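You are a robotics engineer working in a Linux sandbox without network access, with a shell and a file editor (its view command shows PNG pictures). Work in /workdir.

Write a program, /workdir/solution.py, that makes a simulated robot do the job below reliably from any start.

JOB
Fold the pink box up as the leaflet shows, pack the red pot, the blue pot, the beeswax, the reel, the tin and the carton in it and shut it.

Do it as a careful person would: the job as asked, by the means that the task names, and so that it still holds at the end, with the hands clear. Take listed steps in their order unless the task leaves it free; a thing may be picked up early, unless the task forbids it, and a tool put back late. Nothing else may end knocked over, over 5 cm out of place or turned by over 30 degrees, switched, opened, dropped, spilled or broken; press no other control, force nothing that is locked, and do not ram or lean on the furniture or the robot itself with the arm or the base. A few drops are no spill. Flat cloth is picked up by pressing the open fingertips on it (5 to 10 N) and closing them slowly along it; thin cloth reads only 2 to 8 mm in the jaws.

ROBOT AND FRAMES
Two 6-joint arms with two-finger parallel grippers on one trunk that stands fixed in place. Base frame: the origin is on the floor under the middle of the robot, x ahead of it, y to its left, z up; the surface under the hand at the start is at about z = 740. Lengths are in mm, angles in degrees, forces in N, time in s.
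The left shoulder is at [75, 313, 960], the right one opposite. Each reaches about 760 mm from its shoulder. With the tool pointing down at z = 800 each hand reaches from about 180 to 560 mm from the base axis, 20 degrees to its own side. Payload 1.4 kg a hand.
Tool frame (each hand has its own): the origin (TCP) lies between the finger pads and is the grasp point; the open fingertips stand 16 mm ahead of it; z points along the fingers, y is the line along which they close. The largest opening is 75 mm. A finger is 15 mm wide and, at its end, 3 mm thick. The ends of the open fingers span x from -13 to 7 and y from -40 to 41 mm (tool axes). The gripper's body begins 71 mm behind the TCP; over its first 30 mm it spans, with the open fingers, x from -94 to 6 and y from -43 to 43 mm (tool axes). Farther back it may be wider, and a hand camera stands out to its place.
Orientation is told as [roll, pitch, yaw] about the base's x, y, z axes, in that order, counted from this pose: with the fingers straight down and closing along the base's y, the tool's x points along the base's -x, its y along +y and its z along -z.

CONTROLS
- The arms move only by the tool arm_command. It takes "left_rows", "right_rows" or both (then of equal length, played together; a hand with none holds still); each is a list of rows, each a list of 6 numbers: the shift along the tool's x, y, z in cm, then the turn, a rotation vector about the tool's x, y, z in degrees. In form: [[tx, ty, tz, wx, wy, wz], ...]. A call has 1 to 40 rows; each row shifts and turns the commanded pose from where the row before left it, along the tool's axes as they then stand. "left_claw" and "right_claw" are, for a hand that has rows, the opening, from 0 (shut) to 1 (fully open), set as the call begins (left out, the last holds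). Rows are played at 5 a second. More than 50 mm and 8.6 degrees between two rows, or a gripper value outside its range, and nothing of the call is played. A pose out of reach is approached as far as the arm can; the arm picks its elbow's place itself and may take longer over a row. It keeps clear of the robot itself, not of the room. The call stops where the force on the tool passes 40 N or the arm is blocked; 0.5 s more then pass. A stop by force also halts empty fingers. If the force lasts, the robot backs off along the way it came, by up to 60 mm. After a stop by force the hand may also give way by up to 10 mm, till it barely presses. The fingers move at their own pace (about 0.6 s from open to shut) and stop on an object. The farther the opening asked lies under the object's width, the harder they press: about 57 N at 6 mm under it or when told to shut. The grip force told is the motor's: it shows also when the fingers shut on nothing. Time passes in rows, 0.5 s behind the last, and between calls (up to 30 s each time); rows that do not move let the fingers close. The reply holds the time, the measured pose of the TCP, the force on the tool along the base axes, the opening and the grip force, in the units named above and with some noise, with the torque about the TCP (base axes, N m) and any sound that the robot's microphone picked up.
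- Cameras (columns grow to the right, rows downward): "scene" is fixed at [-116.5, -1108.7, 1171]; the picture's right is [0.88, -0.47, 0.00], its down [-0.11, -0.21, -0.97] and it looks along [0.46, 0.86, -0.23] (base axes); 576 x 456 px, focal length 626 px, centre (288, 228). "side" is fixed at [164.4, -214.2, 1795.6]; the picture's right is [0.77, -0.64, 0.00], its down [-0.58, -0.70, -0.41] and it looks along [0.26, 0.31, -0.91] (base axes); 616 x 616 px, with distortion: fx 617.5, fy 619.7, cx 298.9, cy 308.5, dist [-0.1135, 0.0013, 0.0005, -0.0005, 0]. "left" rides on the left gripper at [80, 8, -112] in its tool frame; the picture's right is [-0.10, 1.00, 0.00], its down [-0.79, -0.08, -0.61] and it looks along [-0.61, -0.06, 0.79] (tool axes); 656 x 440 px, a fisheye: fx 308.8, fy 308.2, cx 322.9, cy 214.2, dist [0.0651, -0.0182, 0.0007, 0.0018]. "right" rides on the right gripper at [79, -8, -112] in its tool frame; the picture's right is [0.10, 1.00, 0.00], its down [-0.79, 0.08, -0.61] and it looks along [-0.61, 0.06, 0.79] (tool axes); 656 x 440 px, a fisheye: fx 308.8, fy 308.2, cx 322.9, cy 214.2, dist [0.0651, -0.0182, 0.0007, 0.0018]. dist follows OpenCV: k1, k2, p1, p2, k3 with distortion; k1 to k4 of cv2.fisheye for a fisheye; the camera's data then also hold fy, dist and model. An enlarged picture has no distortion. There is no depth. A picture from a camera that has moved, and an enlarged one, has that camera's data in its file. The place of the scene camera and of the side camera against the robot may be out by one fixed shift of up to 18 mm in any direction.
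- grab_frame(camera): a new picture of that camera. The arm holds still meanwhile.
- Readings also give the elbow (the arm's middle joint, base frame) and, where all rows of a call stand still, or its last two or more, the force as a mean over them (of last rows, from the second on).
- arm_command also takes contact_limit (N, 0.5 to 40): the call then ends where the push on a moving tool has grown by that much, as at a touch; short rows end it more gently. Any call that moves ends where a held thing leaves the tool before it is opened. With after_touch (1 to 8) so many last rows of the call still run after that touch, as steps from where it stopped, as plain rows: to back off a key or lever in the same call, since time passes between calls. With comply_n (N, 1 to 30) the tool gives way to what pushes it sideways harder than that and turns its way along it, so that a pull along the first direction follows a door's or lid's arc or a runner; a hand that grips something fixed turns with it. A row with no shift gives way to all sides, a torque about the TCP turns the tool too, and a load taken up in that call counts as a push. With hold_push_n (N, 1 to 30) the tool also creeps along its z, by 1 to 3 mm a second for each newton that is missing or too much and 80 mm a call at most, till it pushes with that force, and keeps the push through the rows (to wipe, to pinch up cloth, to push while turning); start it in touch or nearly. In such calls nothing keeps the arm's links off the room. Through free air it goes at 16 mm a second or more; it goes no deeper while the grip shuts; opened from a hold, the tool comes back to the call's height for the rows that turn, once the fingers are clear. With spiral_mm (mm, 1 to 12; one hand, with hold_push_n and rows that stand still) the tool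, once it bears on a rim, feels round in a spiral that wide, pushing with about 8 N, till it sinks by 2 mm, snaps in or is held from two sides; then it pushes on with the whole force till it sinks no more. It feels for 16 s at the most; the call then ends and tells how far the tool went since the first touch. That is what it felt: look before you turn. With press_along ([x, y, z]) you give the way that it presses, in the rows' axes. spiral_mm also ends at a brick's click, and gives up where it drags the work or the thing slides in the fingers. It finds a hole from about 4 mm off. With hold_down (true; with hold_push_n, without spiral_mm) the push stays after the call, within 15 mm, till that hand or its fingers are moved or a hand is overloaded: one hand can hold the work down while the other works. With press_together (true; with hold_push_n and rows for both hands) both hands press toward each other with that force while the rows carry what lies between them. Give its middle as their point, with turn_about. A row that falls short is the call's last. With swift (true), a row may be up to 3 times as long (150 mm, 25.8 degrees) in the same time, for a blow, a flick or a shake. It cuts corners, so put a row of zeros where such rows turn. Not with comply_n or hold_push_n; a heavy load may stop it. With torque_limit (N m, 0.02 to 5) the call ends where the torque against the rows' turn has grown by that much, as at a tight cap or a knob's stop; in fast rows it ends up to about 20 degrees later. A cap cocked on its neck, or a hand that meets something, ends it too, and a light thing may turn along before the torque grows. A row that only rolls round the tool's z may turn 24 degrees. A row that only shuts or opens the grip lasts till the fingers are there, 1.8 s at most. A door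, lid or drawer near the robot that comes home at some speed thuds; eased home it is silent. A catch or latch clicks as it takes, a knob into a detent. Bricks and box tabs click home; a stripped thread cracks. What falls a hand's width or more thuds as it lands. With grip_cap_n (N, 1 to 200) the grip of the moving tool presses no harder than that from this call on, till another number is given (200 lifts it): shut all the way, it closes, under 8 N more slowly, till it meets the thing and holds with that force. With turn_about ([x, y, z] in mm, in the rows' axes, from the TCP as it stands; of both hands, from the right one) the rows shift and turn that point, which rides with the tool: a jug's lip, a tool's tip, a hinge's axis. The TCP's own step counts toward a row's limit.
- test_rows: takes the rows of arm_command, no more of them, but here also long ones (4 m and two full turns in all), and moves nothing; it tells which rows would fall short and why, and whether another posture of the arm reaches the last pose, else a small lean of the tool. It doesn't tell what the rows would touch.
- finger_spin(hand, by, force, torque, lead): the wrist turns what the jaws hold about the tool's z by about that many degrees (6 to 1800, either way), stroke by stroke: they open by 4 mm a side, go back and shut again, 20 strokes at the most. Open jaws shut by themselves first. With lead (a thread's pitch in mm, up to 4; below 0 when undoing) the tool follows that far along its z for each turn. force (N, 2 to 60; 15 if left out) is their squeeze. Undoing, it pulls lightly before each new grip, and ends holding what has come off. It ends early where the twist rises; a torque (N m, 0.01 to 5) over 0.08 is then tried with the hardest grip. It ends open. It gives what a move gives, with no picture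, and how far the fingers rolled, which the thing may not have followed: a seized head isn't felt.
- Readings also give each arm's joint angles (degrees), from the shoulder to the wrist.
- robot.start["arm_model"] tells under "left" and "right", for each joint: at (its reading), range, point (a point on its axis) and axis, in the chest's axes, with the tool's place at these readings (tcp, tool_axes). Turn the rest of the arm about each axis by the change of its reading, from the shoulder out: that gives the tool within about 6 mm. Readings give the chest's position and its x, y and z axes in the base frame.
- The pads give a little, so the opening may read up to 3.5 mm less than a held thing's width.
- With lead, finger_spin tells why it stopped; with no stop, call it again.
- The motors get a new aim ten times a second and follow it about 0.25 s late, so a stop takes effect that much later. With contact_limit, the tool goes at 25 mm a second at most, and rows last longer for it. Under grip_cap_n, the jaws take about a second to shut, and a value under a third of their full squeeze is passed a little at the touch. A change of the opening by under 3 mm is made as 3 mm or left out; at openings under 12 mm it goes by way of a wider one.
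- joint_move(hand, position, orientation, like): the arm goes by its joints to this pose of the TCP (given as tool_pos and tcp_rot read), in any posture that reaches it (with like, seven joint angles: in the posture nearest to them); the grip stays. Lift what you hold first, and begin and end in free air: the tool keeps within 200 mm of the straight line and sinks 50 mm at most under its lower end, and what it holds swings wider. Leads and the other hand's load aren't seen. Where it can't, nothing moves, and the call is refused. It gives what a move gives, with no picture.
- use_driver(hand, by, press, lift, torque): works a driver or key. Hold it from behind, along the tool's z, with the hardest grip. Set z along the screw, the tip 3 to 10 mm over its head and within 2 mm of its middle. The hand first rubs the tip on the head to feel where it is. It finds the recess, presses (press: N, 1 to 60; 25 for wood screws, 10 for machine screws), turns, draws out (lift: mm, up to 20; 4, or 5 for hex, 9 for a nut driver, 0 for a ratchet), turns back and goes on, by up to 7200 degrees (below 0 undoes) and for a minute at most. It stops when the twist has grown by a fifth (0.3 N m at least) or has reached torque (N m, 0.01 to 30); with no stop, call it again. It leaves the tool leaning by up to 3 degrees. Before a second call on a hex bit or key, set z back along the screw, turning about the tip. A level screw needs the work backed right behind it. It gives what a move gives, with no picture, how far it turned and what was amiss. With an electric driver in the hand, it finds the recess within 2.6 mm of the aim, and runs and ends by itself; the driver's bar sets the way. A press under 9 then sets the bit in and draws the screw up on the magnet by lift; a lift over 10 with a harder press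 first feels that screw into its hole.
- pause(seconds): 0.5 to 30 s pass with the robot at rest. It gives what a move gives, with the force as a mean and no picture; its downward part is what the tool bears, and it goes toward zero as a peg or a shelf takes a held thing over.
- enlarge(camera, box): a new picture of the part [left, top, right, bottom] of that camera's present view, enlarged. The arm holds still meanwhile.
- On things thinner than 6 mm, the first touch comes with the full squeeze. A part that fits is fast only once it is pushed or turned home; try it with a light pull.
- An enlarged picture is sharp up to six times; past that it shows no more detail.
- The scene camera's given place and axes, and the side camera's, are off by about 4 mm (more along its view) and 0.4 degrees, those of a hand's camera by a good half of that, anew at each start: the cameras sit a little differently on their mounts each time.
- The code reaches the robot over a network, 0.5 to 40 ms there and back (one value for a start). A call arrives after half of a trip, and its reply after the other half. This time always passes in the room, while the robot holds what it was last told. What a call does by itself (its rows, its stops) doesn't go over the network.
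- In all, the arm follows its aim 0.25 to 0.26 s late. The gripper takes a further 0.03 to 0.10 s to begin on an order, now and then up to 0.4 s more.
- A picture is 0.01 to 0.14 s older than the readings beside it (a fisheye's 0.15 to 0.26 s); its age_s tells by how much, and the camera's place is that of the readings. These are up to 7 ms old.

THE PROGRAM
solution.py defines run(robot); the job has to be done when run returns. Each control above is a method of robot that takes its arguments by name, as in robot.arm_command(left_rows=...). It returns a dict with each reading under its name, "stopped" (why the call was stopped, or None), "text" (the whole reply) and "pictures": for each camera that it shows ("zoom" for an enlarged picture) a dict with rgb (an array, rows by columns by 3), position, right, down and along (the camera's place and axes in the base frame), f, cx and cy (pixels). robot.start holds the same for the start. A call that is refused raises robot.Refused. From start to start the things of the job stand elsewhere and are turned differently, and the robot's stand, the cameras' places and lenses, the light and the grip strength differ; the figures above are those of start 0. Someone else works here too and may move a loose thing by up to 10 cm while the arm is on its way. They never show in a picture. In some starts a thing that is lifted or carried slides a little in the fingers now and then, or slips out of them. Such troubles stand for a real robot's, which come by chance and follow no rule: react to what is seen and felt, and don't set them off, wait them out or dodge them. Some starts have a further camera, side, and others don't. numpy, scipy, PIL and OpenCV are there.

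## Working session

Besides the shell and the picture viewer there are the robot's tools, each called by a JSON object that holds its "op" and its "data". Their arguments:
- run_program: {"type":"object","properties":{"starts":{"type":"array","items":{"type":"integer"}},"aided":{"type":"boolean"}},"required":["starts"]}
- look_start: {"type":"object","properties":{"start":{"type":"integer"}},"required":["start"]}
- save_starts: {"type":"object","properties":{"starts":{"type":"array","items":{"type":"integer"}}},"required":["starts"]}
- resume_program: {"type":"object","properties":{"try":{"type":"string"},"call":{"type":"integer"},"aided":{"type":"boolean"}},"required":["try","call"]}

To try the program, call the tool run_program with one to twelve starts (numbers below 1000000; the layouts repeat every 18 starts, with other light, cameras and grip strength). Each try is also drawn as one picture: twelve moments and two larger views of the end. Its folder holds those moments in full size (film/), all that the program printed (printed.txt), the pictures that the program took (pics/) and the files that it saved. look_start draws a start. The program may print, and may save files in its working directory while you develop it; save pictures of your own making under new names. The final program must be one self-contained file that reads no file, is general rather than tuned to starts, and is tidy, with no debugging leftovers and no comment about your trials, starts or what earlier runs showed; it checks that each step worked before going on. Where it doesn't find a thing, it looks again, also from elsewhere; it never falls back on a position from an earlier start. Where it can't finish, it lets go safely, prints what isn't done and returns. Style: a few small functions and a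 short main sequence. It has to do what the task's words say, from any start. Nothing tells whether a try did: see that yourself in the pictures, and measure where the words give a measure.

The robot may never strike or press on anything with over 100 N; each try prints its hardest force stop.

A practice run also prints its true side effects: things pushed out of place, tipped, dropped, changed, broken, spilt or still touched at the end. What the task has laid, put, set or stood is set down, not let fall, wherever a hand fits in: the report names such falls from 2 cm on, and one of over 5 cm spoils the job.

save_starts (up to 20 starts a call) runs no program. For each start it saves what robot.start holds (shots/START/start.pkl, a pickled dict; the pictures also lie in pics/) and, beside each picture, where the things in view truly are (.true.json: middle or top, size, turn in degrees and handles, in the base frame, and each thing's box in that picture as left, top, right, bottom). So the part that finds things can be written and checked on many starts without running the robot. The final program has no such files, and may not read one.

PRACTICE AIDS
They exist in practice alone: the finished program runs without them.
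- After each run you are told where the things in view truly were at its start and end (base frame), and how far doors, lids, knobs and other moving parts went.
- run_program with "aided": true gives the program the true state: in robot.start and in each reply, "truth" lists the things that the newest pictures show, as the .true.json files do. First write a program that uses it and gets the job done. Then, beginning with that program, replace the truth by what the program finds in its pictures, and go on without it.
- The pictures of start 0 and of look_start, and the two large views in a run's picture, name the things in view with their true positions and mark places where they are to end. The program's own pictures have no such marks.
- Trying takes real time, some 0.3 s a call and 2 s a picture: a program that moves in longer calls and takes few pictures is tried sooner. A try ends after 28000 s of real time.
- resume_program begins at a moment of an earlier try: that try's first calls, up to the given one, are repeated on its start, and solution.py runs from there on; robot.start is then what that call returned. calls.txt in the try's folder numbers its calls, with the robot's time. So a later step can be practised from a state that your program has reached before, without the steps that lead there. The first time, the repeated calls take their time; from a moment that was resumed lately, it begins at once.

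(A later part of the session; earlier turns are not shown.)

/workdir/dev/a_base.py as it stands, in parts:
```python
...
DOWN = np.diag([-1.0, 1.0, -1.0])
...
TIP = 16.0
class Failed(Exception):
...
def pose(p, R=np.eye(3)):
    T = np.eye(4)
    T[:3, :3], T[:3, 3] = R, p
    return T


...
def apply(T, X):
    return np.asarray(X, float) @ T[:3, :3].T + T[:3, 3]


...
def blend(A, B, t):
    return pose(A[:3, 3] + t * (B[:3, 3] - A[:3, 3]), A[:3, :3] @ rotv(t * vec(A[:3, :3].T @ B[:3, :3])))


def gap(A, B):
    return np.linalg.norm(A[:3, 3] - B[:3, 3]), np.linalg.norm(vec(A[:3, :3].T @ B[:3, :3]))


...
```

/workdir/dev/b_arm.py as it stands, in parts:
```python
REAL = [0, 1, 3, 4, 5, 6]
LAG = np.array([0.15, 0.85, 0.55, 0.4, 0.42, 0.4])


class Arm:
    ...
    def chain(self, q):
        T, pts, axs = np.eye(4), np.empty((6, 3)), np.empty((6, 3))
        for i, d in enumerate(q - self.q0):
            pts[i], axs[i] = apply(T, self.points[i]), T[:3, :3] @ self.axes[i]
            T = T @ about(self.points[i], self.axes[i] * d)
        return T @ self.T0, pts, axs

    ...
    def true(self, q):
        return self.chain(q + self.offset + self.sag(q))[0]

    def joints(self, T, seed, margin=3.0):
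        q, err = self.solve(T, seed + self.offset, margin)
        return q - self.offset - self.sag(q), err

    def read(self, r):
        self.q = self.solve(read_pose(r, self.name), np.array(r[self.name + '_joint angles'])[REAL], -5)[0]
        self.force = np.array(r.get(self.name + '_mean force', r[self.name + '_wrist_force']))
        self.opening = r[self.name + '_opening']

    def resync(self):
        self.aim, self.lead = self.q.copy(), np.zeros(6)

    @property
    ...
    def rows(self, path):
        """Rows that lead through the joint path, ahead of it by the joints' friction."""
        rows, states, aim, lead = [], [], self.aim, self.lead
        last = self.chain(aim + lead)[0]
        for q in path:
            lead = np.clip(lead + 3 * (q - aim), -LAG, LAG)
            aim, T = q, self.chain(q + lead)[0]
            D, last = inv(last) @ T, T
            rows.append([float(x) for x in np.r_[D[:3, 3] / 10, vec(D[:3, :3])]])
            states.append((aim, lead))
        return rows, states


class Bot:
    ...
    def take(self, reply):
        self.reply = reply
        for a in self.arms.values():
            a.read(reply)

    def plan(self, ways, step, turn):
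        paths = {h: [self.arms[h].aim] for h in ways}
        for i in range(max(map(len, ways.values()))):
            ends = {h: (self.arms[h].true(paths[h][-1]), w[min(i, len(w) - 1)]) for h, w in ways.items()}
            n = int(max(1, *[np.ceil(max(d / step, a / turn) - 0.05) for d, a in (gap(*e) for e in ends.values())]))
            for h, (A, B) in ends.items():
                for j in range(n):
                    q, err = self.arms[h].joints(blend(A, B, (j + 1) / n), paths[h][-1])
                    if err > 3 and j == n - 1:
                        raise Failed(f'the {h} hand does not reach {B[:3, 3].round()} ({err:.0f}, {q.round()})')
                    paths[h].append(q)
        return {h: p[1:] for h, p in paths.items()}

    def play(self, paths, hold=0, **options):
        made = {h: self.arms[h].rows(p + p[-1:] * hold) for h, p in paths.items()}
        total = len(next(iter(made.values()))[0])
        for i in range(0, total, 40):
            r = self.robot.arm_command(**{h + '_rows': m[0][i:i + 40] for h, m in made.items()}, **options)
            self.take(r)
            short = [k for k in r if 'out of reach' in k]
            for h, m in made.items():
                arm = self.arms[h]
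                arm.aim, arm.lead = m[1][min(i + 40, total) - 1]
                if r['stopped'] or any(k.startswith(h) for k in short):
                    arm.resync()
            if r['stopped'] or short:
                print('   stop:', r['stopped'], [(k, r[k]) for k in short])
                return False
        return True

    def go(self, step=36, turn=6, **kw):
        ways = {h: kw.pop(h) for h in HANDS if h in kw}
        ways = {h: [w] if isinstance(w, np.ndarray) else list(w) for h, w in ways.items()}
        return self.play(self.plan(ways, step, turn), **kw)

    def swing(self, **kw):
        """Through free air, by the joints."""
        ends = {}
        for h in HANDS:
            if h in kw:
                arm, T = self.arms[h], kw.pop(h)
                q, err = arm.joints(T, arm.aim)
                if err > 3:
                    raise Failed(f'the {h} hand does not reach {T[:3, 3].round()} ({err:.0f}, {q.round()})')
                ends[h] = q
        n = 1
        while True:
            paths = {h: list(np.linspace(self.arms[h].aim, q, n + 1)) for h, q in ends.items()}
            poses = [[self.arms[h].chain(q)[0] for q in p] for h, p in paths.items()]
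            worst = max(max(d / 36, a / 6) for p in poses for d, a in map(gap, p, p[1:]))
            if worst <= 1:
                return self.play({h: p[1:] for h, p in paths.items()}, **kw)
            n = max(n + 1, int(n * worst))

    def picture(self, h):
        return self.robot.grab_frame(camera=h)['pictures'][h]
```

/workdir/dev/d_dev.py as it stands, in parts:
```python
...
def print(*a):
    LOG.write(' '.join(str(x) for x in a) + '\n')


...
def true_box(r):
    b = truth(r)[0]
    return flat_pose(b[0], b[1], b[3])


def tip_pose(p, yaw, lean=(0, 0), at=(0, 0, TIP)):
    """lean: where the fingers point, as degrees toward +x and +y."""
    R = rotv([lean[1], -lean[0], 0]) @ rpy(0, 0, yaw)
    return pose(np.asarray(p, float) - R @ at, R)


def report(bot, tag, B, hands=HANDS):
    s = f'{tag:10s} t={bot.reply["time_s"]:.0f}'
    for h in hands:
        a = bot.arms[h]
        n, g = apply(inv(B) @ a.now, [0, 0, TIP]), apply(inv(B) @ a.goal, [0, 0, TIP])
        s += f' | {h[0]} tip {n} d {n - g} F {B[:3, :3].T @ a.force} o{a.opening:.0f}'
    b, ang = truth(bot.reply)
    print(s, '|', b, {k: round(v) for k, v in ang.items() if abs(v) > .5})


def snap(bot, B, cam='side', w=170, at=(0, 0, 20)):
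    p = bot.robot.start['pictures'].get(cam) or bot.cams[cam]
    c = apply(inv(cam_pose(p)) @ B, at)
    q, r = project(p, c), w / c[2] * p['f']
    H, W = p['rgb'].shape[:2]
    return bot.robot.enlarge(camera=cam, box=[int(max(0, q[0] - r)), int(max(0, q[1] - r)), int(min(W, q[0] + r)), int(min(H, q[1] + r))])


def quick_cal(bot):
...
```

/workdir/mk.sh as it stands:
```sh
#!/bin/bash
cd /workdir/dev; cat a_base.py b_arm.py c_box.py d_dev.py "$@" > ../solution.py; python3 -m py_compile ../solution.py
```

View /workdir/pics/m1.png

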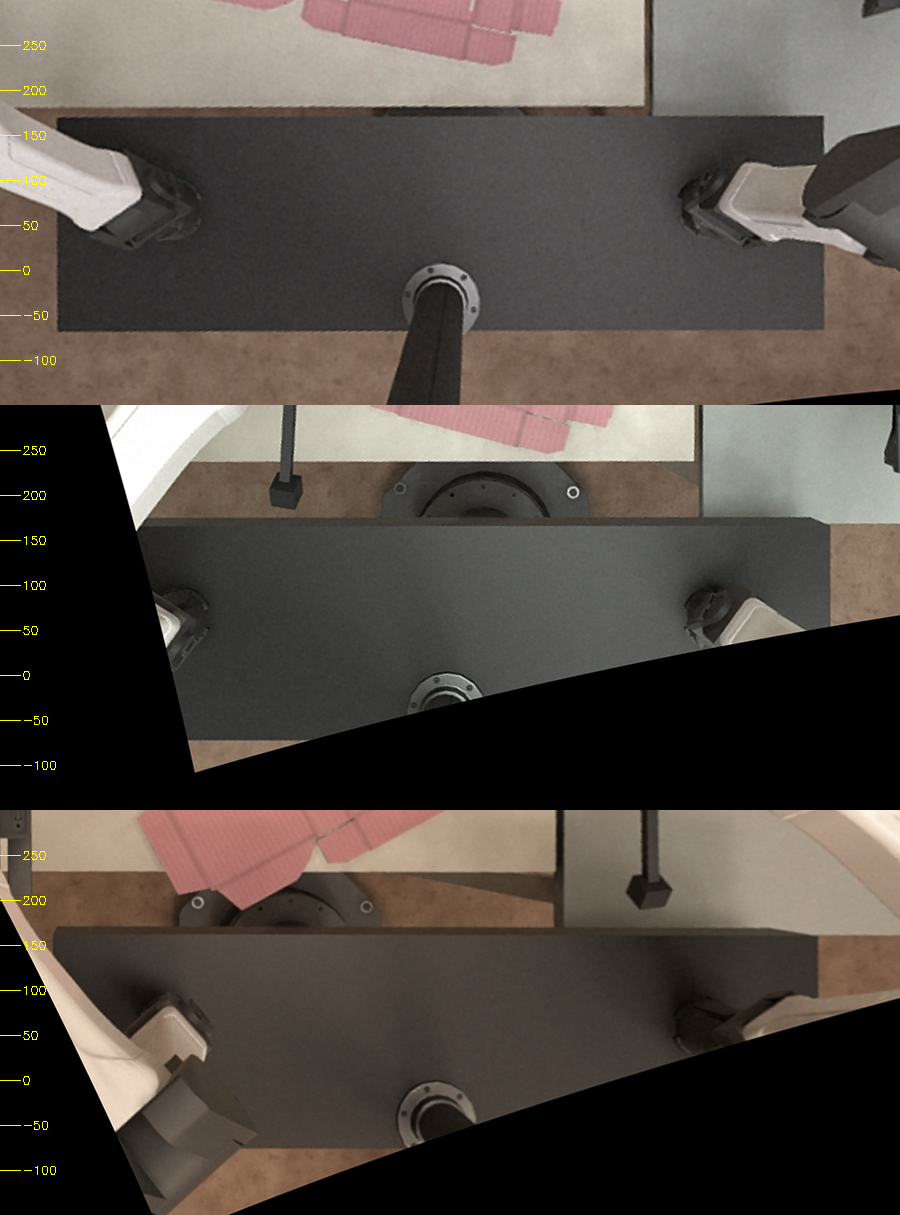

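```bash
cd /workdir; python3 - <<'E'
import re
s=open('dev/b_arm.py').read()
s=s.replace("LAG = np.array([0.15, 0.85, 0.55, 0.4, 0.42, 0.4])","LAG = np.array([0.15, 0.85, 0.55, 0.4, 0.42, 0.4])\nSTIFF = np.array([70, 70, 70, 11, 11, 10.0])\nNO_PUSH = np.zeros(3)")
s=s.replace("""        self.aim, self.lead = self.q.copy(), np.zeros(6)
""","""        self.aim, self.lead, self.push = self.q.copy(), np.zeros(6), NO_PUSH

    def give(self, q):
        \"\"\"Degrees that the joints give per newton at the fingertips.\"\"\"
        T, pts, axs = self.chain(q)
        return np.degrees(np.cross(axs, apply(T, [0, 0, TIP]) - pts) / 1000 / STIFF[:, None])

    def command(self, aim, lead, push):
        return self.chain(aim + lead + self.give(aim) @ push)[0]

    @property
    def load(self):
        \"\"\"The force that the fingertips exert, from how far the joints are held back.\"\"\"
        G, w = self.give(self.q), 1 / (LAG + 0.2)
        return np.linalg.lstsq(G * w[:, None], (self.aim + G @ self.push - self.q) * w, rcond=None)[0]
""")
s=s.replace("""        last = self.chain(aim + lead)[0]
        for q in path:
            lead = np.clip(lead + 3 * (q - aim), -LAG, LAG)
            aim, T = q, self.chain(q + lead)[0]
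""","""        last = self.command(aim, lead, self.push)
        for q, push in path:
            lead = np.clip(lead + 3 * (q - aim), -LAG, LAG)
            aim, T = q, self.command(q, lead, push)
""")
s=s.replace("states.append((aim, lead))","states.append((aim, lead, push))").replace("arm.aim, arm.lead = m[1]","arm.aim, arm.lead, arm.push = m[1]")
a=s.index("    def plan("); b=s.index("    def play(")
s=s[:a]+'''    def plan(self, ways, step, turn):
        paths = {h: [(self.arms[h].aim, self.arms[h].push)] for h in ways}
        for i in range(max(map(len, ways.values()))):
            legs, n = {}, 1
            for h, way in ways.items():
                w, (q, push) = way[min(i, len(way) - 1)], paths[h][-1]
                B, end = w if isinstance(w, tuple) else (w, NO_PUSH)
                legs[h] = self.arms[h].true(q), B, push, np.array(end, float)
                d, a = gap(*legs[h][:2])
                n = max(n, int(np.ceil(max(d / step, a / turn, np.linalg.norm(end - push) / 1.5) - 0.05)))
            for h, (A, B, push, end) in legs.items():
                for t in np.arange(1, n + 1) / n:
                    q, err = self.arms[h].joints(blend(A, B, t), paths[h][-1][0])
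                    paths[h].append((q, push + t * (end - push)))
                if err > 3:
                    raise Failed(f'the {h} hand does not reach {B[:3, 3].round()} ({err:.0f}, {q.round()})')
        return {h: p[1:] for h, p in paths.items()}

'''+s[b:]
s=s.replace("[w] if isinstance(w, np.ndarray) else list(w)","w if isinstance(w, list) else [w]")
s=s.replace("return self.play({h: p[1:] for h, p in paths.items()}, **kw)","return self.play({h: [(q, NO_PUSH) for q in p[1:]] for h, p in paths.items()}, **kw)")
open('dev/b_arm.py','w').write(s)
s=open('dev/d_dev.py').read()
s=s.replace("F {B[:3, :3].T @ a.force} o","F {-B[:3, :3].T @ a.force} L {B[:3, :3].T @ a.load} o")
open('dev/d_dev.py','w').write(s)
E
cat > dev/e3.py <<'E'


def run(robot):
    bot = Bot(robot)
    B = quick_cal(bot)
    L = lambda p, F=(0, 0, 0), yaw=-80, lean=(0, -15): (B @ tip_pose(p, yaw, lean), B[:3, :3] @ F)
    R = lambda p, F=(0, 0, 0), yaw=90, lean=(10, 0): (B @ tip_pose(p, yaw, lean), B[:3, :3] @ F)
    bot.go(left=L([-20, 70, 60]), right=R([-130, -40, 60]))
    bot.go(left=L([-20, 70, 8]), right=R([-130, -40, 8]), step=15)
    bot.go(left=L([-20, 70, 3], [0, 0, -14]), right=R([-130, -40, 0], [0, 0, -1]), hold=2, step=3)
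    report(bot, 'down', B)
    for f in (1, 2, 3, 4):
        bot.go(right=R([-126, -40, 0], [f, 0, -.5]), hold=2, step=3)
        report(bot, f'R f{f}', B, ['right'])
    snap(bot, B)
    for a in (5, 10, 15, 20, 30, 45, 60, 75, 90):
        r = 49
        t = np.radians(a)
        f = 4 if a < 50 else 2
        bot.go(right=R([-76.5 - r * np.cos(t), -40, r * np.sin(t)], [f * np.cos(t) + np.sin(t), 0, -f * np.sin(t) + np.cos(t)]), hold=2, step=3)
        report(bot, f'R a{a}', B, ['right'])
        if a in (20, 60, 90):
            snap(bot, B)
    bot.go(right=R([-120, -40, 60]), hold=2, step=5)
    report(bot, 'rel', B)
    for i in range(4):
        bot.take(robot.pause(seconds=5))
        report(bot, 'wait', B, [])
    snap(bot, B)
E
./mk.sh e3.py; cat > mont.py <<'E'
import sys,glob
from PIL import Image
d=sorted(glob.glob(f'runs/{sys.argv[1]}*'))[int(sys.argv[5]) if len(sys.argv)>5 else 0]
pat=sys.argv[2] if len(sys.argv)>2 else 'zoom'
fs=sorted(glob.glob(f'{d}/pics/*{pat}.png'))
if len(sys.argv)>3 and sys.argv[3]!='all': fs=eval(f'fs[{sys.argv[3]}]') if ':' in sys.argv[3] else [fs[int(i)] for i in sys.argv[3].split(',')]
w=int(sys.argv[4]) if len(sys.argv)>4 else 400
ims=[Image.open(f) for f in fs]; ims=[i.resize((w,int(i.height*w/i.width))) for i in ims]
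c=min(len(ims),1650//w); h=max(i.height for i in ims)
W=Image.new('RGB',(w*c,h*((len(ims)+c-1)//c)))
for k,i in enumerate(ims): W.paste(i,(w*(k%c),h*(k//c)))
W.save('pics/m1.png'); print([f.split('/')[-1][:-4] for f in fs])
E
```

```text
(no output)
```

{"op": "run_program", "data": {"starts": [0], "aided": true}}

```text
start 0: the program ran to its end; ended at 59 s after 42 calls; force stops 0; side effects: kit box is still touched; picture: runs/009_start0/film.png
truly, at the start (base frame, mm): pink box middle [386.0, -24.0, 741.0], turned 5.0 degrees; red pot middle [537.0, 235.0, 751.0], turned -177.0 degrees; pink box inside top [386.0, -22.0, 743.0], turned 5.0 degrees; blue pot middle [512.0, 352.0, 751.0], turned 20.0 degrees; beeswax middle [591.0, -194.0, 749.0], turned 19.0 degrees; reel middle [608.0, 58.0, 750.0], turned 126.0 degrees; tin middle [535.0, 51.0, 749.0], turned -180.0 degrees; carton middle [607.0, -77.0, 750.0], turned 64.0 degrees; purple t-shirt middle [447.0, 669.0, 765.0], its own corners (two of the hem, then the upper outer ends) [[380.0, 667.0, 742.0], [446.0, 644.0, 767.0], [424.0, 749.0, 741.0], [426.0, 591.0, 741.0]], the middle of its top edge [517.0, 741.0, 741.0], 20% lying open; teal peg bar middle [436.0, -528.0, 753.0], turned -87.0 degrees; pink peg bar middle [486.0, -532.0, 753.0], turned 88.0 degrees; pink box lid flap middle [360.0, 277.0, 741.0], turned to 0.0 degrees (shut 90.0, open 0.0); pink peg bar middle [536.0, -528.0, 753.0], turned -89.0 degrees; pink box inner wall middle [400.0, -183.0, 741.0], turned to 0.0 degrees (shut 90.0, open 0.0); pink box left front ear middle [295.0, -139.0, 741.0], turned to -0.0 degrees (shut 90.0, open 0.0); pink box wall top middle [398.0, -156.0, 741.0], turned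 to -0.0 degrees (shut 90.0, open 0.0)
truly, at the end (base frame, mm): pink box middle [386.0, -24.0, 741.0], turned 5.0 degrees; red pot middle [537.0, 235.0, 751.0], turned -177.0 degrees; pink box inside top [386.0, -22.0, 743.0], turned 5.0 degrees; blue pot middle [512.0, 352.0, 751.0], turned 20.0 degrees; beeswax middle [591.0, -194.0, 749.0], turned 19.0 degrees; reel middle [608.0, 58.0, 750.0], turned 126.0 degrees; tin middle [535.0, 51.0, 749.0], turned -180.0 degrees; carton middle [607.0, -77.0, 750.0], turned 64.0 degrees; pink box back wall middle [377.0, 82.0, 741.0], turned to 0.1 degrees (shut 90.0, open 0.0); pink box left side middle [286.0, -32.0, 742.0], turned to 0.1 degrees (shut 90.0, open 0.0); pink box left front ear middle [295.0, -139.0, 742.0], turned to -0.0 degrees (shut 90.0, open 0.0); pink box left back ear middle [277.0, 73.0, 742.0], turned to 0.1 degrees (shut 90.0, open 0.0); pink box right back ear middle [477.0, 90.0, 742.0], turned to 0.1 degrees (shut 90.0, open 0.0); pink box lid middle [368.0, 182.0, 742.0], turned to -0.1 degrees (shut 90.0, open 0.0); pink box right side middle [486.0, -15.0, 742.0], turned to 0.0 degrees (shut 90.0, open 0.0); pink box front wall middle [395.0, -129.0, 742.0], turned to -0.0 degrees (shut 90.0, open 0.0)
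truly, parts that move: pink box lid flap turns from 90 (shut) to 0 (open) degrees: 0 at the start, 0 to 0 on the way, 0 at the end; pink box inner wall turns from 90 (shut) to 0 (open) degrees: 0 at the start, 0 to 0 on the way, 0 at the end; pink box left front ear turns from 90 (shut) to 0 (open) degrees: -0 at the start, -0 to -0 on the way, -0 at the end; pink box wall top turns from 90 (shut) to 0 (open) degrees: -0 at the start, -0 to -0 on the way, -0 at the end; pink box left lid wing turns from 90 (shut) to 0 (open) degrees: 0 at the start, 0 to 0 on the way, 0 at the end; pink box lid turns from 90 (shut) to 0 (open) degrees: 0 at the start, -0.1 to 0 on the way, -0.1 at the end; pink box left back ear turns from 90 (shut) to 0 (open) degrees: 0 at the start, 0 to 0.1 on the way, 0.1 at the end; pink box back wall turns from 90 (shut) to 0 (open) degrees: -0 at the start, -0 to 0.1 on the way, 0.1 at the end
```

```bash
cd /workdir; cat runs/009*/log.txt; python3 mont.py 009
```

```text
left [-0.6  0.6 -0.9  1.6  0.5  1.1 -0.4 -1.  -1.6  0.2 -0.2 -0.1] 1.02
right [-0.3 -0.6  0.7 -0.9 -1.1 -2.5 -0.5 -1.3  0.2  0.2  0.  -0. ] 0.51
down       t=25 | l tip [-23.2  72.1   2.1] d [-3.1  2.  -0.9] F [  0.1   1.  -19.1] L [  0.3  -0.1 -13.7] o0 | r tip [-133.   -42.2    1.9] d [-3.  -2.2  1.9] F [ 0.4  0.  -6.6] L [ 0.8  0.  -2.9] o0 | (386.0, -24.0, 741.0, 5.0, 0) {}
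R f1       t=27 | r tip [-128.   -41.9    2.2] d [-2.  -2.   2.2] F [ 3.5  1.8 -3.2] L [ 2.1  0.3 -2.7] o0 | (386.0, -24.0, 741.0, 5.0, 0) {}
R f2       t=28 | r tip [-127.6  -41.8    2.3] d [-1.6 -1.8  2.3] F [ 3.8  0.5 -2.9] L [ 3.1  0.4 -2.7] o0 | (386.0, -24.0, 741.0, 5.0, 0) {}
   stop: None [('right hand out of reach, approached as far as the arm can', 'row 1 (row 1: the arm would meet the other arm; short by 5.0 mm and 1.0 degrees)')]
R f3       t=29 | r tip [-127.5  -41.8    2.3] d [0. 0. 0.] F [ 3.4  1.6 -3.8] L [0. 0. 0.] o0 | (386.0, -24.0, 741.0, 5.0, 0) {}
   stop: None [('right hand out of reach, approached as far as the arm can', 'row 2 (row 2: the arm would meet the other arm; short by 7.0 mm and 2.0 degrees)')]
R f4       t=30 | r tip [-127.   -41.9    2. ] d [0. 0. 0.] F [ 4.9  0.5 -4.5] L [0. 0. 0.] o0 | (386.0, -24.0, 741.0, 5.0, 0) {}
   stop: None [('right hand out of reach, approached as far as the arm can', 'row 1 (row 1: the arm would meet the other arm; short by 12.0 mm and 3.0 degrees)')]
R a5       t=30 | r tip [-127.   -41.8    2. ] d [0. 0. 0.] F [ 5.1  0.1 -5.4] L [0. 0. 0.] o0 | (386.0, -24.0, 741.0, 5.0, 0) {}
   stop: None [('right hand out of reach, approached as far as the arm can', 'row 1 (row 1: the arm would meet the other arm; short by 15.0 mm and 3.0 degrees)')]
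R a10      t=31 | r tip [-127.   -41.8    2. ] d [0. 0. 0.] F [ 5.3 -0.9 -6.5] L [0. 0. 0.] o0 | (386.0, -24.0, 741.0, 5.0, 0) {}
   stop: None [('right hand out of reach, approached as far as the arm can', 'row 1 (row 1: the arm would meet the other arm; short by 14.0 mm and 2.0 degrees)')]
R a15      t=32 | r tip [-127.   -41.8    2. ] d [0. 0. 0.] F [ 5.1 -1.  -6.7] L [0. 0. 0.] o0 | (386.0, -24.0, 741.0, 5.0, 0) {}
   stop: None [('right hand out of reach, approached as far as the arm can', 'row 1 (row 1: the arm would meet the other arm; short by 12.0 mm and 2.0 degrees)')]
R a20      t=32 | r tip [-127.   -41.8    2. ] d [0. 0. 0.] F [ 5.6  0.3 -7. ] L [0. 0. 0.] o0 | (386.0, -24.0, 741.0, 5.0, 0) {}
   stop: None [('right hand out of reach, approached as far as the arm can', 'row 1 (row 1: the arm would meet the other arm; short by 13.0 mm and 2.0 degrees)')]
R a30      t=33 | r tip [-127.   -41.8    2. ] d [0. 0. 0.] F [ 4.4 -0.6 -6.7] L [0. 0. 0.] o0 | (386.0, -24.0, 741.0, 5.0, 0) {}
   stop: None [('right hand out of reach, approached as far as the arm can', 'row 1 (row 1: the arm would meet the other arm; short by 11.0 mm and 1.0 degrees)')]
R a45      t=34 | r tip [-127.   -41.8    2. ] d [0. 0. 0.] F [ 5.4  0.2 -6.3] L [0. 0. 0.] o0 | (386.0, -24.0, 741.0, 5.0, 0) {}
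   stop: None [('right hand out of reach, approached as far as the arm can', 'row 1 (row 1: the arm would meet the other arm; short by 11.0 mm and 1.0 degrees)')]
R a60      t=35 | r tip [-127.   -41.8    2. ] d [0. 0. 0.] F [ 5.5 -0.7 -6.9] L [0. 0. 0.] o0 | (386.0, -24.0, 741.0, 5.0, 0) {}
   stop: None [('right hand out of reach, approached as far as the arm can', 'row 1 (row 1: the arm would meet the other arm; short by 10.0 mm and 1.0 degrees)')]
R a75      t=35 | r tip [-127.   -41.8    2. ] d [0. 0. 0.] F [ 5.7 -0.1 -6.4] L [0. 0. 0.] o0 | (386.0, -24.0, 741.0, 5.0, 0) {}
   stop: None [('right hand out of reach, approached as far as the arm can', 'row 1 (row 1: the arm would meet the other arm; short by 9.0 mm and 1.0 degrees)')]
R a90      t=36 | r tip [-127.   -41.8    2. ] d [0. 0. 0.] F [ 4.1 -0.9 -7.4] L [0. 0. 0.] o0 | (386.0, -24.0, 741.0, 5.0, 0) {}
   stop: None [('right hand out of reach, approached as far as the arm can', 'row 1 (row 1: the arm would meet the other arm; short by 12.0 mm and 1.0 degrees)')]
rel        t=37 | l tip [-23.1  72.1   2.1] d [-3.   2.  -0.9] F [ -0.9   1.5 -19. ] L [  0.2  -0.  -13.6] o0 | r tip [-127.   -41.8    2. ] d [0. 0. 0.] F [ 5.5  0.  -7.1] L [0. 0. 0.] o0 | (386.0, -24.0, 741.0, 5.0, 0) {}
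wait       t=42 | (386.0, -24.0, 741.0, 5.0, 0) {}
wait       t=48 | (386.0, -24.0, 741.0, 5.0, 0) {}
wait       t=54 | (386.0, -24.0, 741.0, 5.0, 0) {}
wait       t=59 | (386.0, -24.0, 741.0, 5.0, 0) {}
['028_zoom', '034_zoom', '038_zoom', '041_zoom', '051_zoom']
```

View /workdir/pics/m1.png

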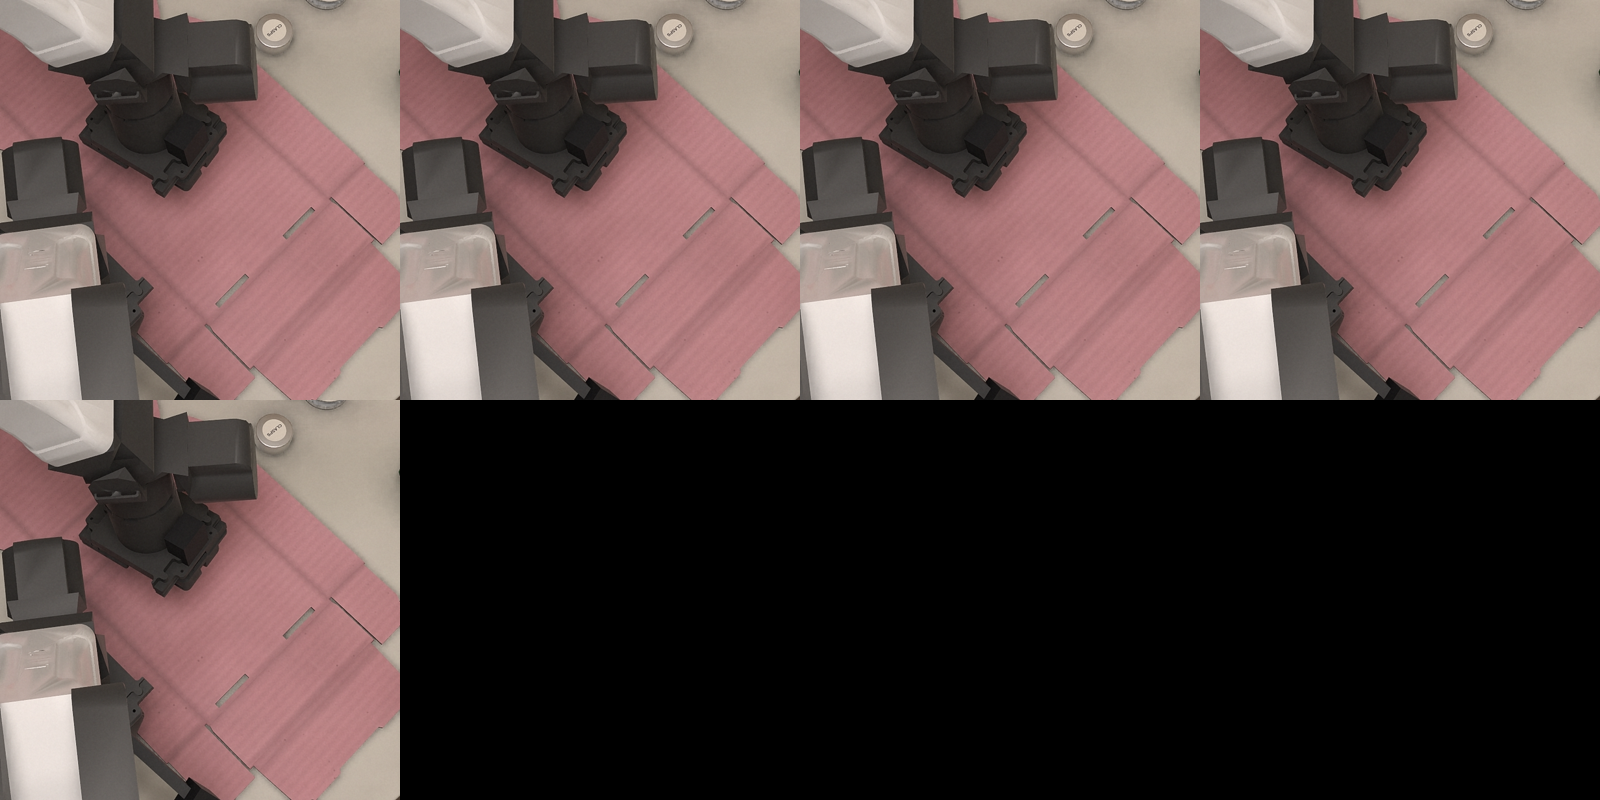

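```bash
cd /workdir; python3 - <<'E'
s=open('dev/b_arm.py').read()
s=s.replace("NO_PUSH = np.zeros(3)","NO_PUSH = np.zeros(6)")
s=s.replace("return np.degrees(np.cross(axs, apply(T, [0, 0, TIP]) - pts) / 1000 / STIFF[:, None])","return np.degrees(np.hstack([np.cross(axs, apply(T, [0, 0, TIP]) - pts), axs]) / 1000 / STIFF[:, None])")
s=s.replace("lstsq(G * w[:, None]","lstsq(G[:, :3] * w[:, None]")
s=s.replace("np.array(end, float)\n","np.r_[end, NO_PUSH][:6]\n").replace("np.linalg.norm(end - push) / 1.5","np.linalg.norm(end[:3] - push[:3]) / 1.5")
open('dev/b_arm.py','w').write(s)
E
cat > dev/e3.py <<'E'


def run(robot):
    bot = Bot(robot)
    B = quick_cal(bot)
    bot.swing(left=pose([260, 400, 900], DOWN))
    def R(z, phi, f=0, w=66, u=-63):
        T = B @ tip_pose([u, -20, z], 90, (-phi, 0), at=(0, -w / 2 - 1, TIP))
        F = np.array([0, 0, -f])
        return T, np.r_[F, np.cross(T[:3, :3] @ [0, -w / 2, 0], F)]
    bot.go(right=R(60, -3), right_claw=66 / 75)
    bot.go(right=R(10, -3), step=15)
    bot.go(right=R(3, -4, 8), hold=2, step=3)
    report(bot, 'down', B, ['right'])
    bot.go(right=R(3, -4, 8), hold=8, right_claw=0, grip_cap_n=4)
    report(bot, 'shut', B, ['right'])
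    print(bot.reply['right_grip_force'])
    snap(bot, B, 'scene'); bot.picture('right')
    for phi in (0, 5, 10, 15, 20, 25, 30, 35, 40):
        bot.go(right=R(3, phi, 8, bot.arms['right'].opening), hold=2, step=3, turn=2)
        report(bot, f'R phi{phi}', B, ['right'])
        if phi in (20, 40):
            snap(bot, B, 'scene'); bot.picture('right')
    bot.go(right=R(3, phi, 8, bot.arms['right'].opening), hold=2, right_claw=1)
    report(bot, 'open', B, ['right'])
    bot.go(right=R(70, 20), hold=2, step=5)
    report(bot, 'rel', B, ['right'])
    for i in range(3):
        bot.take(robot.pause(seconds=5))
        report(bot, 'wait', B, [])
    snap(bot, B, 'scene'); bot.picture('right')
E
./mk.sh e3.py
```

```text
(no output)
```

{"op": "run_program", "data": {"starts": [5], "aided": true}}

```text
start 5: the program crashed; ended at 47 s after 33 calls; force stops 0; side effects: kit box is still touched; picture: runs/010_start5/film.png
truly, at the start (base frame, mm): pink box middle [372.0, 26.0, 741.0], turned -12.0 degrees; red pot middle [597.0, 183.0, 751.0], turned -40.0 degrees; pink box inside top [372.0, 28.0, 743.0], turned -12.0 degrees; blue pot middle [603.0, 39.0, 751.0], turned 51.0 degrees; beeswax middle [510.0, -207.0, 749.0], turned 157.0 degrees; reel middle [564.0, 111.0, 750.0], turned 7.0 degrees; tin middle [611.0, -105.0, 749.0], turned -166.0 degrees; carton middle [537.0, -111.0, 750.0], turned -169.0 degrees; purple t-shirt middle [397.0, 669.0, 765.0], its own corners (two of the hem, then the upper outer ends) [[330.0, 667.0, 742.0], [396.0, 644.0, 767.0], [374.0, 749.0, 741.0], [376.0, 591.0, 741.0]], the middle of its top edge [467.0, 741.0, 741.0], 20% lying open; teal peg bar middle [386.0, -528.0, 753.0], turned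 -87.0 degrees; pink box lid flap middle [433.0, 322.0, 741.0], turned to 0.0 degrees (shut 90.0, open 0.0); pink peg bar middle [436.0, -532.0, 753.0], turned 88.0 degrees; pink box left lid wing middle [326.0, 250.0, 741.0], turned to 0.0 degrees (shut 90.0, open 0.0); pink peg bar middle [486.0, -528.0, 753.0], turned -89.0 degrees; pink box lid middle [414.0, 228.0, 741.0], turned to 0.0 degrees (shut 90.0, open 0.0); yellow peg bar middle [536.0, -532.0, 753.0], turned -87.0 degrees
truly, at the end (base frame, mm): pink box middle [361.0, 27.0, 741.0], turned -13.0 degrees; red pot middle [597.0, 183.0, 751.0], turned -40.0 degrees; pink box inside top [361.0, 28.0, 743.0], turned -13.0 degrees; blue pot middle [603.0, 39.0, 751.0], turned 51.0 degrees; beeswax middle [510.0, -207.0, 749.0], turned 157.0 degrees; reel middle [564.0, 111.0, 750.0], turned 7.0 degrees; tin middle [611.0, -105.0, 749.0], turned -166.0 degrees; carton middle [537.0, -111.0, 750.0], turned -169.0 degrees; pink box left side middle [263.0, 50.0, 742.0], turned to 0.1 degrees (shut 90.0, open 0.0); pink box left front ear middle [238.0, -54.0, 742.0], turned to 0.0 degrees (shut 90.0, open 0.0); pink box front wall middle [336.0, -76.0, 742.0], turned to 0.1 degrees (shut 90.0, open 0.0); pink box wall top middle [330.0, -103.0, 742.0], turned to -0.0 degrees (shut 90.0, open 0.0); pink box left back ear middle [287.0, 153.0, 742.0], turned to 0.1 degrees (shut 90.0, open 0.0); pink box back wall middle [385.0, 130.0, 741.0], turned to 0.0 degrees (shut 90.0, open 0.0); pink box inner wall middle [323.0, -129.0, 742.0], turned to -0.0 degrees (shut 90.0, open 0.0); pink box right side middle [458.0, 3.0, 742.0], turned to -0.0 degrees (shut 90.0, open 0.0)
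truly, parts that move: pink box lid flap turns from 90 (shut) to 0 (open) degrees: 0 at the start, 0 to 0 on the way, 0 at the end; pink box left lid wing turns from 90 (shut) to 0 (open) degrees: 0 at the start, 0 to 0 on the way, 0 at the end; pink box lid turns from 90 (shut) to 0 (open) degrees: 0 at the start, 0 to 0 on the way, 0 at the end; pink box left back ear turns from 90 (shut) to 0 (open) degrees: 0 at the start, 0 to 0.1 on the way, 0.1 at the end; pink box inner wall turns from 90 (shut) to 0 (open) degrees: 0 at the start, 0 to 0 on the way, -0 at the end; pink box wall top turns from 90 (shut) to 0 (open) degrees: -0 at the start, -0 to -0 on the way, -0 at the end; pink box front wall turns from 90 (shut) to 0 (open) degrees: -0 at the start, -0 to 0.1 on the way, 0.1 at the end; pink box left front ear turns from 90 (shut) to 0 (open) degrees: -0 at the start, -0 to -0 on the way, 0 at the end
Traceback (most recent call last):
  File "solution.py", line 495, in run
    bot.go(right=R(3, phi, 8, bot.arms['right'].opening), hold=2, step=3, turn=2)
    ~~~~~~^^^^^^^^^^^^^^^^^^^^^^^^^^^^^^^^^^^^^^^^^^^^^^^^^^^^^^^^^^^^^^^^^^^^^^^
  File "solution.py", line 231, in go
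    return self.play(self.plan(ways, step, turn), **kw)
                     ~~~~~~~~~^^^^^^^^^^^^^^^^^^
  File "solution.py", line 208, in plan
    raise Failed(f'the {h} hand does not reach {B[:3, 3].round()} ({err:.0f}, {q.round()})')
<run_path>.Failed: the right hand does not reach [316.  18. 756.] (74, [ 44.  87.  20.  84.  59. -45.])
```

```bash
cd /workdir; cat runs/010*/log.txt; python3 mont.py 010 '' -8:
```

```text
left [-0.3  1.5 -1.8  1.9  1.4  1.  -1.2 -1.1  2.6  0.  -0.1 -0. ] 0.96
right [-1.2  0.2 -0.5  1.4 -0.4  2.   0.8  1.1 -2.5  0.1 -0.  -0. ] 0.74
down       t=27 | r tip [-101.2  -21.2    3.7] d [-4.3 -1.1  3.1] F [ -1.9   0.1 -13.8] L [ 0.2  0.3 -9.9] o66 | (372.0, 26.0, 741.0, -12.0, 0) {}
shut       t=34 | r tip [-102.9  -21.3    3.1] d [-5.9 -1.2  2.5] F [ -0.7  -0.2 -13.6] L [  0.5   0.3 -10. ] o55 | (368.0, 26.0, 741.0, -12.0, 0) {}
2.8
R phi0     t=36 | r tip [-100.9  -22.2    5.3] d [-9.6 -2.2  2.2] F [  3.1   2.3 -11.5] L [  1.    0.5 -11.2] o52 | (369.0, 26.0, 741.0, -12.0, 0) {'side-': 4}
R phi5     t=38 | r tip [-100.4  -22.5    7.2] d [-10.8  -2.5   1.9] F [  3.6   2.5 -11.2] L [ 0.8  0.4 -9.5] o51 | (369.0, 26.0, 741.0, -12.0, 0) {'side-': 9}
R phi10    t=39 | r tip [-95.7 -22.6   8.9] d [-6.5 -2.6  1.3] F [ 1.8  1.7 -8.8] L [ 0.3  0.4 -8.7] o38 | (367.0, 26.0, 741.0, -12.0, 0) {}
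R phi15    t=41 | r tip [-88.1 -22.3   6.8] d [-5.7 -2.2 -1.4] F [ 1.9  2.6 -7.7] L [ 0.5  0.3 -7.7] o12 | (363.0, 27.0, 741.0, -13.0, 0) {}
R phi20    t=43 | r tip [-84.1 -22.8   4.2] d [-14.3  -2.8  -1.3] F [ 4.   2.7 -8.2] L [ 2.3  0.  -7.3] o0 | (360.0, 27.0, 741.0, -14.0, 0) {}
R phi25    t=44 | r tip [-83.1 -23.5   3.9] d [-19.2  -3.5   0.5] F [ 5.4  3.7 -8.5] L [ 3.4 -0.1 -7. ] o0 | (361.0, 27.0, 741.0, -13.0, 0) {}
R phi30    t=46 | r tip [-83.  -23.7   3.8] d [-19.1  -3.7   0.3] F [ 5.8  4.  -8.3] L [ 3.4  0.2 -7.8] o0 | (361.0, 27.0, 741.0, -13.0, 0) {}
R phi35    t=47 | r tip [-82.9 -24.1   3.9] d [-19.1  -4.    0.3] F [ 5.8  3.9 -7.9] L [ 3.7  0.1 -7. ] o0 | (361.0, 27.0, 741.0, -13.0, 0) {}
['014_left', '015_right', '017_left', '018_right', '027_zoom', '028_right', '035_zoom', '036_right']
```

View /workdir/pics/m1.png

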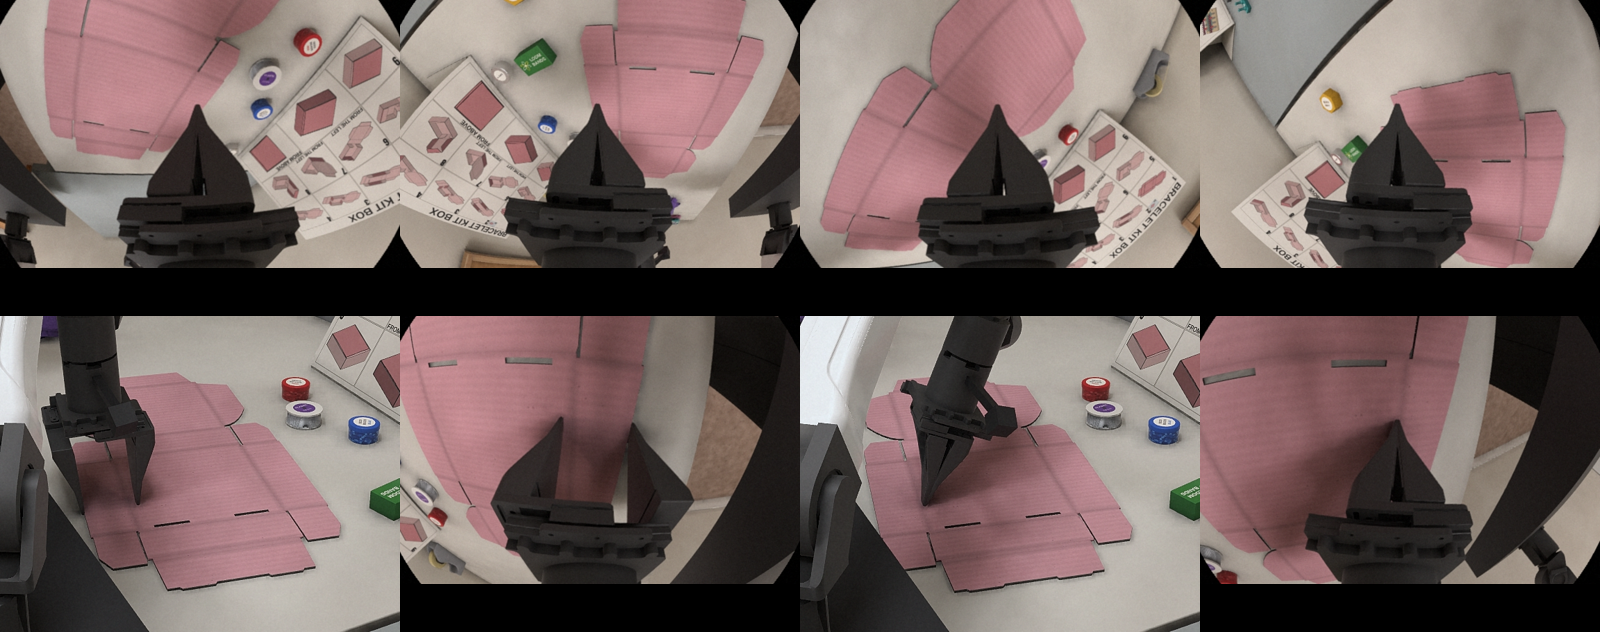

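```bash
cd /workdir; cat > dev/e3.py <<'E'


def run(robot):
    bot = Bot(robot)
    B = quick_cal(bot)
    bot.swing(left=pose([260, 400, 900], DOWN))
    arm = bot.arms['right']
    def R(z, phi, f=0, w=66, u=63, v=-20):
        T = B @ tip_pose([u, v, z], 90, (phi, 0), at=(0, w / 2 + 1, TIP))
        F = np.array([0, 0, -f])
        return T, np.r_[F, np.cross(T[:3, :3] @ [0, w / 2, 0], F)]
    for cap, press in ((7, 12), (12, 18), (18, 24)):
        B = true_box(bot.reply)
        bot.go(right=R(60, -3), right_claw=66 / 75)
        bot.go(right=R(10, -3), step=15)
        bot.go(right=R(3, -4, 4), hold=2, step=3)
        bot.go(right=R(3, -3, press), hold=2, step=3)
        report(bot, 'down', B, ['right'])
        bot.go(right=R(3, -3, press), hold=8, right_claw=0, grip_cap_n=cap)
        report(bot, 'shut', B, ['right'])
        print(bot.reply['right_grip_force'])
        bot.picture('right')
        for phi in (0, 5, 10, 15, 20, 25, 30, 35, 40, 45):
            B = true_box(bot.reply)
            bot.go(right=R(3, phi, press, arm.opening), hold=2, step=3, turn=2)
            report(bot, f'R phi{phi}', B, ['right'])
            if arm.opening < 20: break
            if phi in (20, 40):
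                snap(bot, B, 'scene'); bot.picture('right')
        ok = arm.opening > 20
        bot.go(right=R(3, phi, 3, arm.opening), hold=2, right_claw=1)
        report(bot, 'open', B, ['right'])
        bot.go(right=R(70, 20), hold=2, step=5)
        report(bot, 'rel', B, ['right'])
        if ok: break
    for i in range(3):
        bot.take(robot.pause(seconds=5))
        report(bot, 'wait', B, [])
    snap(bot, B, 'scene'); bot.picture('right')
E
./mk.sh e3.py
```

```text
(no output)
```

{"op": "run_program", "data": {"starts": [12], "aided": true}}

```text
start 12: the program ran to its end; ended at 140 s after 74 calls; force stops 0; side effects: none; picture: runs/011_start12/film.png
truly, at the start (base frame, mm): pink box middle [285.0, -112.0, 741.0], turned -23.0 degrees; red pot middle [505.0, 179.0, 751.0], turned 114.0 degrees; pink box inside top [286.0, -110.0, 743.0], turned -23.0 degrees; blue pot middle [501.0, -157.0, 751.0], turned 128.0 degrees; beeswax middle [439.0, -246.0, 749.0], turned -161.0 degrees; reel middle [536.0, -9.0, 750.0], turned 95.0 degrees; tin middle [536.0, -76.0, 749.0], turned -42.0 degrees; carton middle [546.0, -291.0, 750.0], turned -161.0 degrees; pink box right front ear middle [335.0, -250.0, 741.0], turned to -0.0 degrees (shut 90.0, open 0.0); pink box right side middle [378.0, -151.0, 741.0], turned to -0.0 degrees (shut 90.0, open 0.0); pink box front wall middle [244.0, -209.0, 741.0], turned to -0.0 degrees (shut 90.0, open 0.0); pink box wall top middle [233.0, -234.0, 741.0], turned to -0.0 degrees (shut 90.0, open 0.0); pink box inner wall middle [222.0, -259.0, 741.0], turned to 0.0 degrees (shut 90.0, open 0.0); pink box left back ear middle [234.0, 25.0, 741.0], turned to 0.0 degrees (shut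 90.0, open 0.0); pink box left lid wing middle [284.0, 116.0, 741.0], turned to 0.0 degrees (shut 90.0, open 0.0); pink box back wall middle [327.0, -14.0, 741.0], turned to -0.0 degrees (shut 90.0, open 0.0)
truly, at the end (base frame, mm): pink box middle [244.0, -89.0, 741.0], turned -27.0 degrees; red pot middle [505.0, 179.0, 751.0], turned 114.0 degrees; pink box inside top [244.0, -87.0, 743.0], turned -27.0 degrees; blue pot middle [501.0, -157.0, 751.0], turned 128.0 degrees; beeswax middle [439.0, -246.0, 749.0], turned -161.0 degrees; reel middle [536.0, -9.0, 750.0], turned 95.0 degrees; tin middle [536.0, -76.0, 749.0], turned -42.0 degrees; carton middle [546.0, -291.0, 750.0], turned -161.0 degrees; pink box right side middle [331.0, -133.0, 752.0], turned to 26.2 degrees (shut 90.0, open 0.0); pink box right front ear middle [282.0, -229.0, 752.0], turned to 0.1 degrees (shut 90.0, open 0.0); pink box right back ear middle [379.0, -39.0, 752.0], turned to 0.1 degrees (shut 90.0, open 0.0); pink box front wall middle [196.0, -183.0, 742.0], turned to 0.0 degrees (shut 90.0, open 0.0); pink box wall top middle [183.0, -207.0, 742.0], turned to -0.0 degrees (shut 90.0, open 0.0); pink box back wall middle [292.0, 6.0, 741.0], turned to -0.0 degrees (shut 90.0, open 0.0); pink box inner wall middle [171.0, -231.0, 742.0], turned to -0.0 degrees (shut 90.0, open 0.0); pink box left side middle [154.0, -43.0, 742.0], turned to 0.1 degrees (shut 90.0, open 0.0)
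truly, parts that move: pink box right front ear turns from 90 (shut) to 0 (open) degrees: -0 at the start, -0 to 0.1 on the way, 0.1 at the end; pink box right side turns from 90 (shut) to 0 (open) degrees: -0 at the start, -0 to 54.4 on the way, 26.2 at the end; pink box front wall turns from 90 (shut) to 0 (open) degrees: -0 at the start, -0 to 0.2 on the way, 0 at the end; pink box wall top turns from 90 (shut) to 0 (open) degrees: -0 at the start, -0 to -0 on the way, -0 at the end; pink box inner wall turns from 90 (shut) to 0 (open) degrees: 0 at the start, 0 to 0 on the way, -0 at the end; pink box left back ear turns from 90 (shut) to 0 (open) degrees: 0 at the start, 0 to 0 on the way, 0 at the end; pink box left lid wing turns from 90 (shut) to 0 (open) degrees: 0 at the start, 0 to 0 on the way, 0 at the end; pink box back wall turns from 90 (shut) to 0 (open) degrees: -0 at the start, -0 to 0.1 on the way, -0 at the end
```

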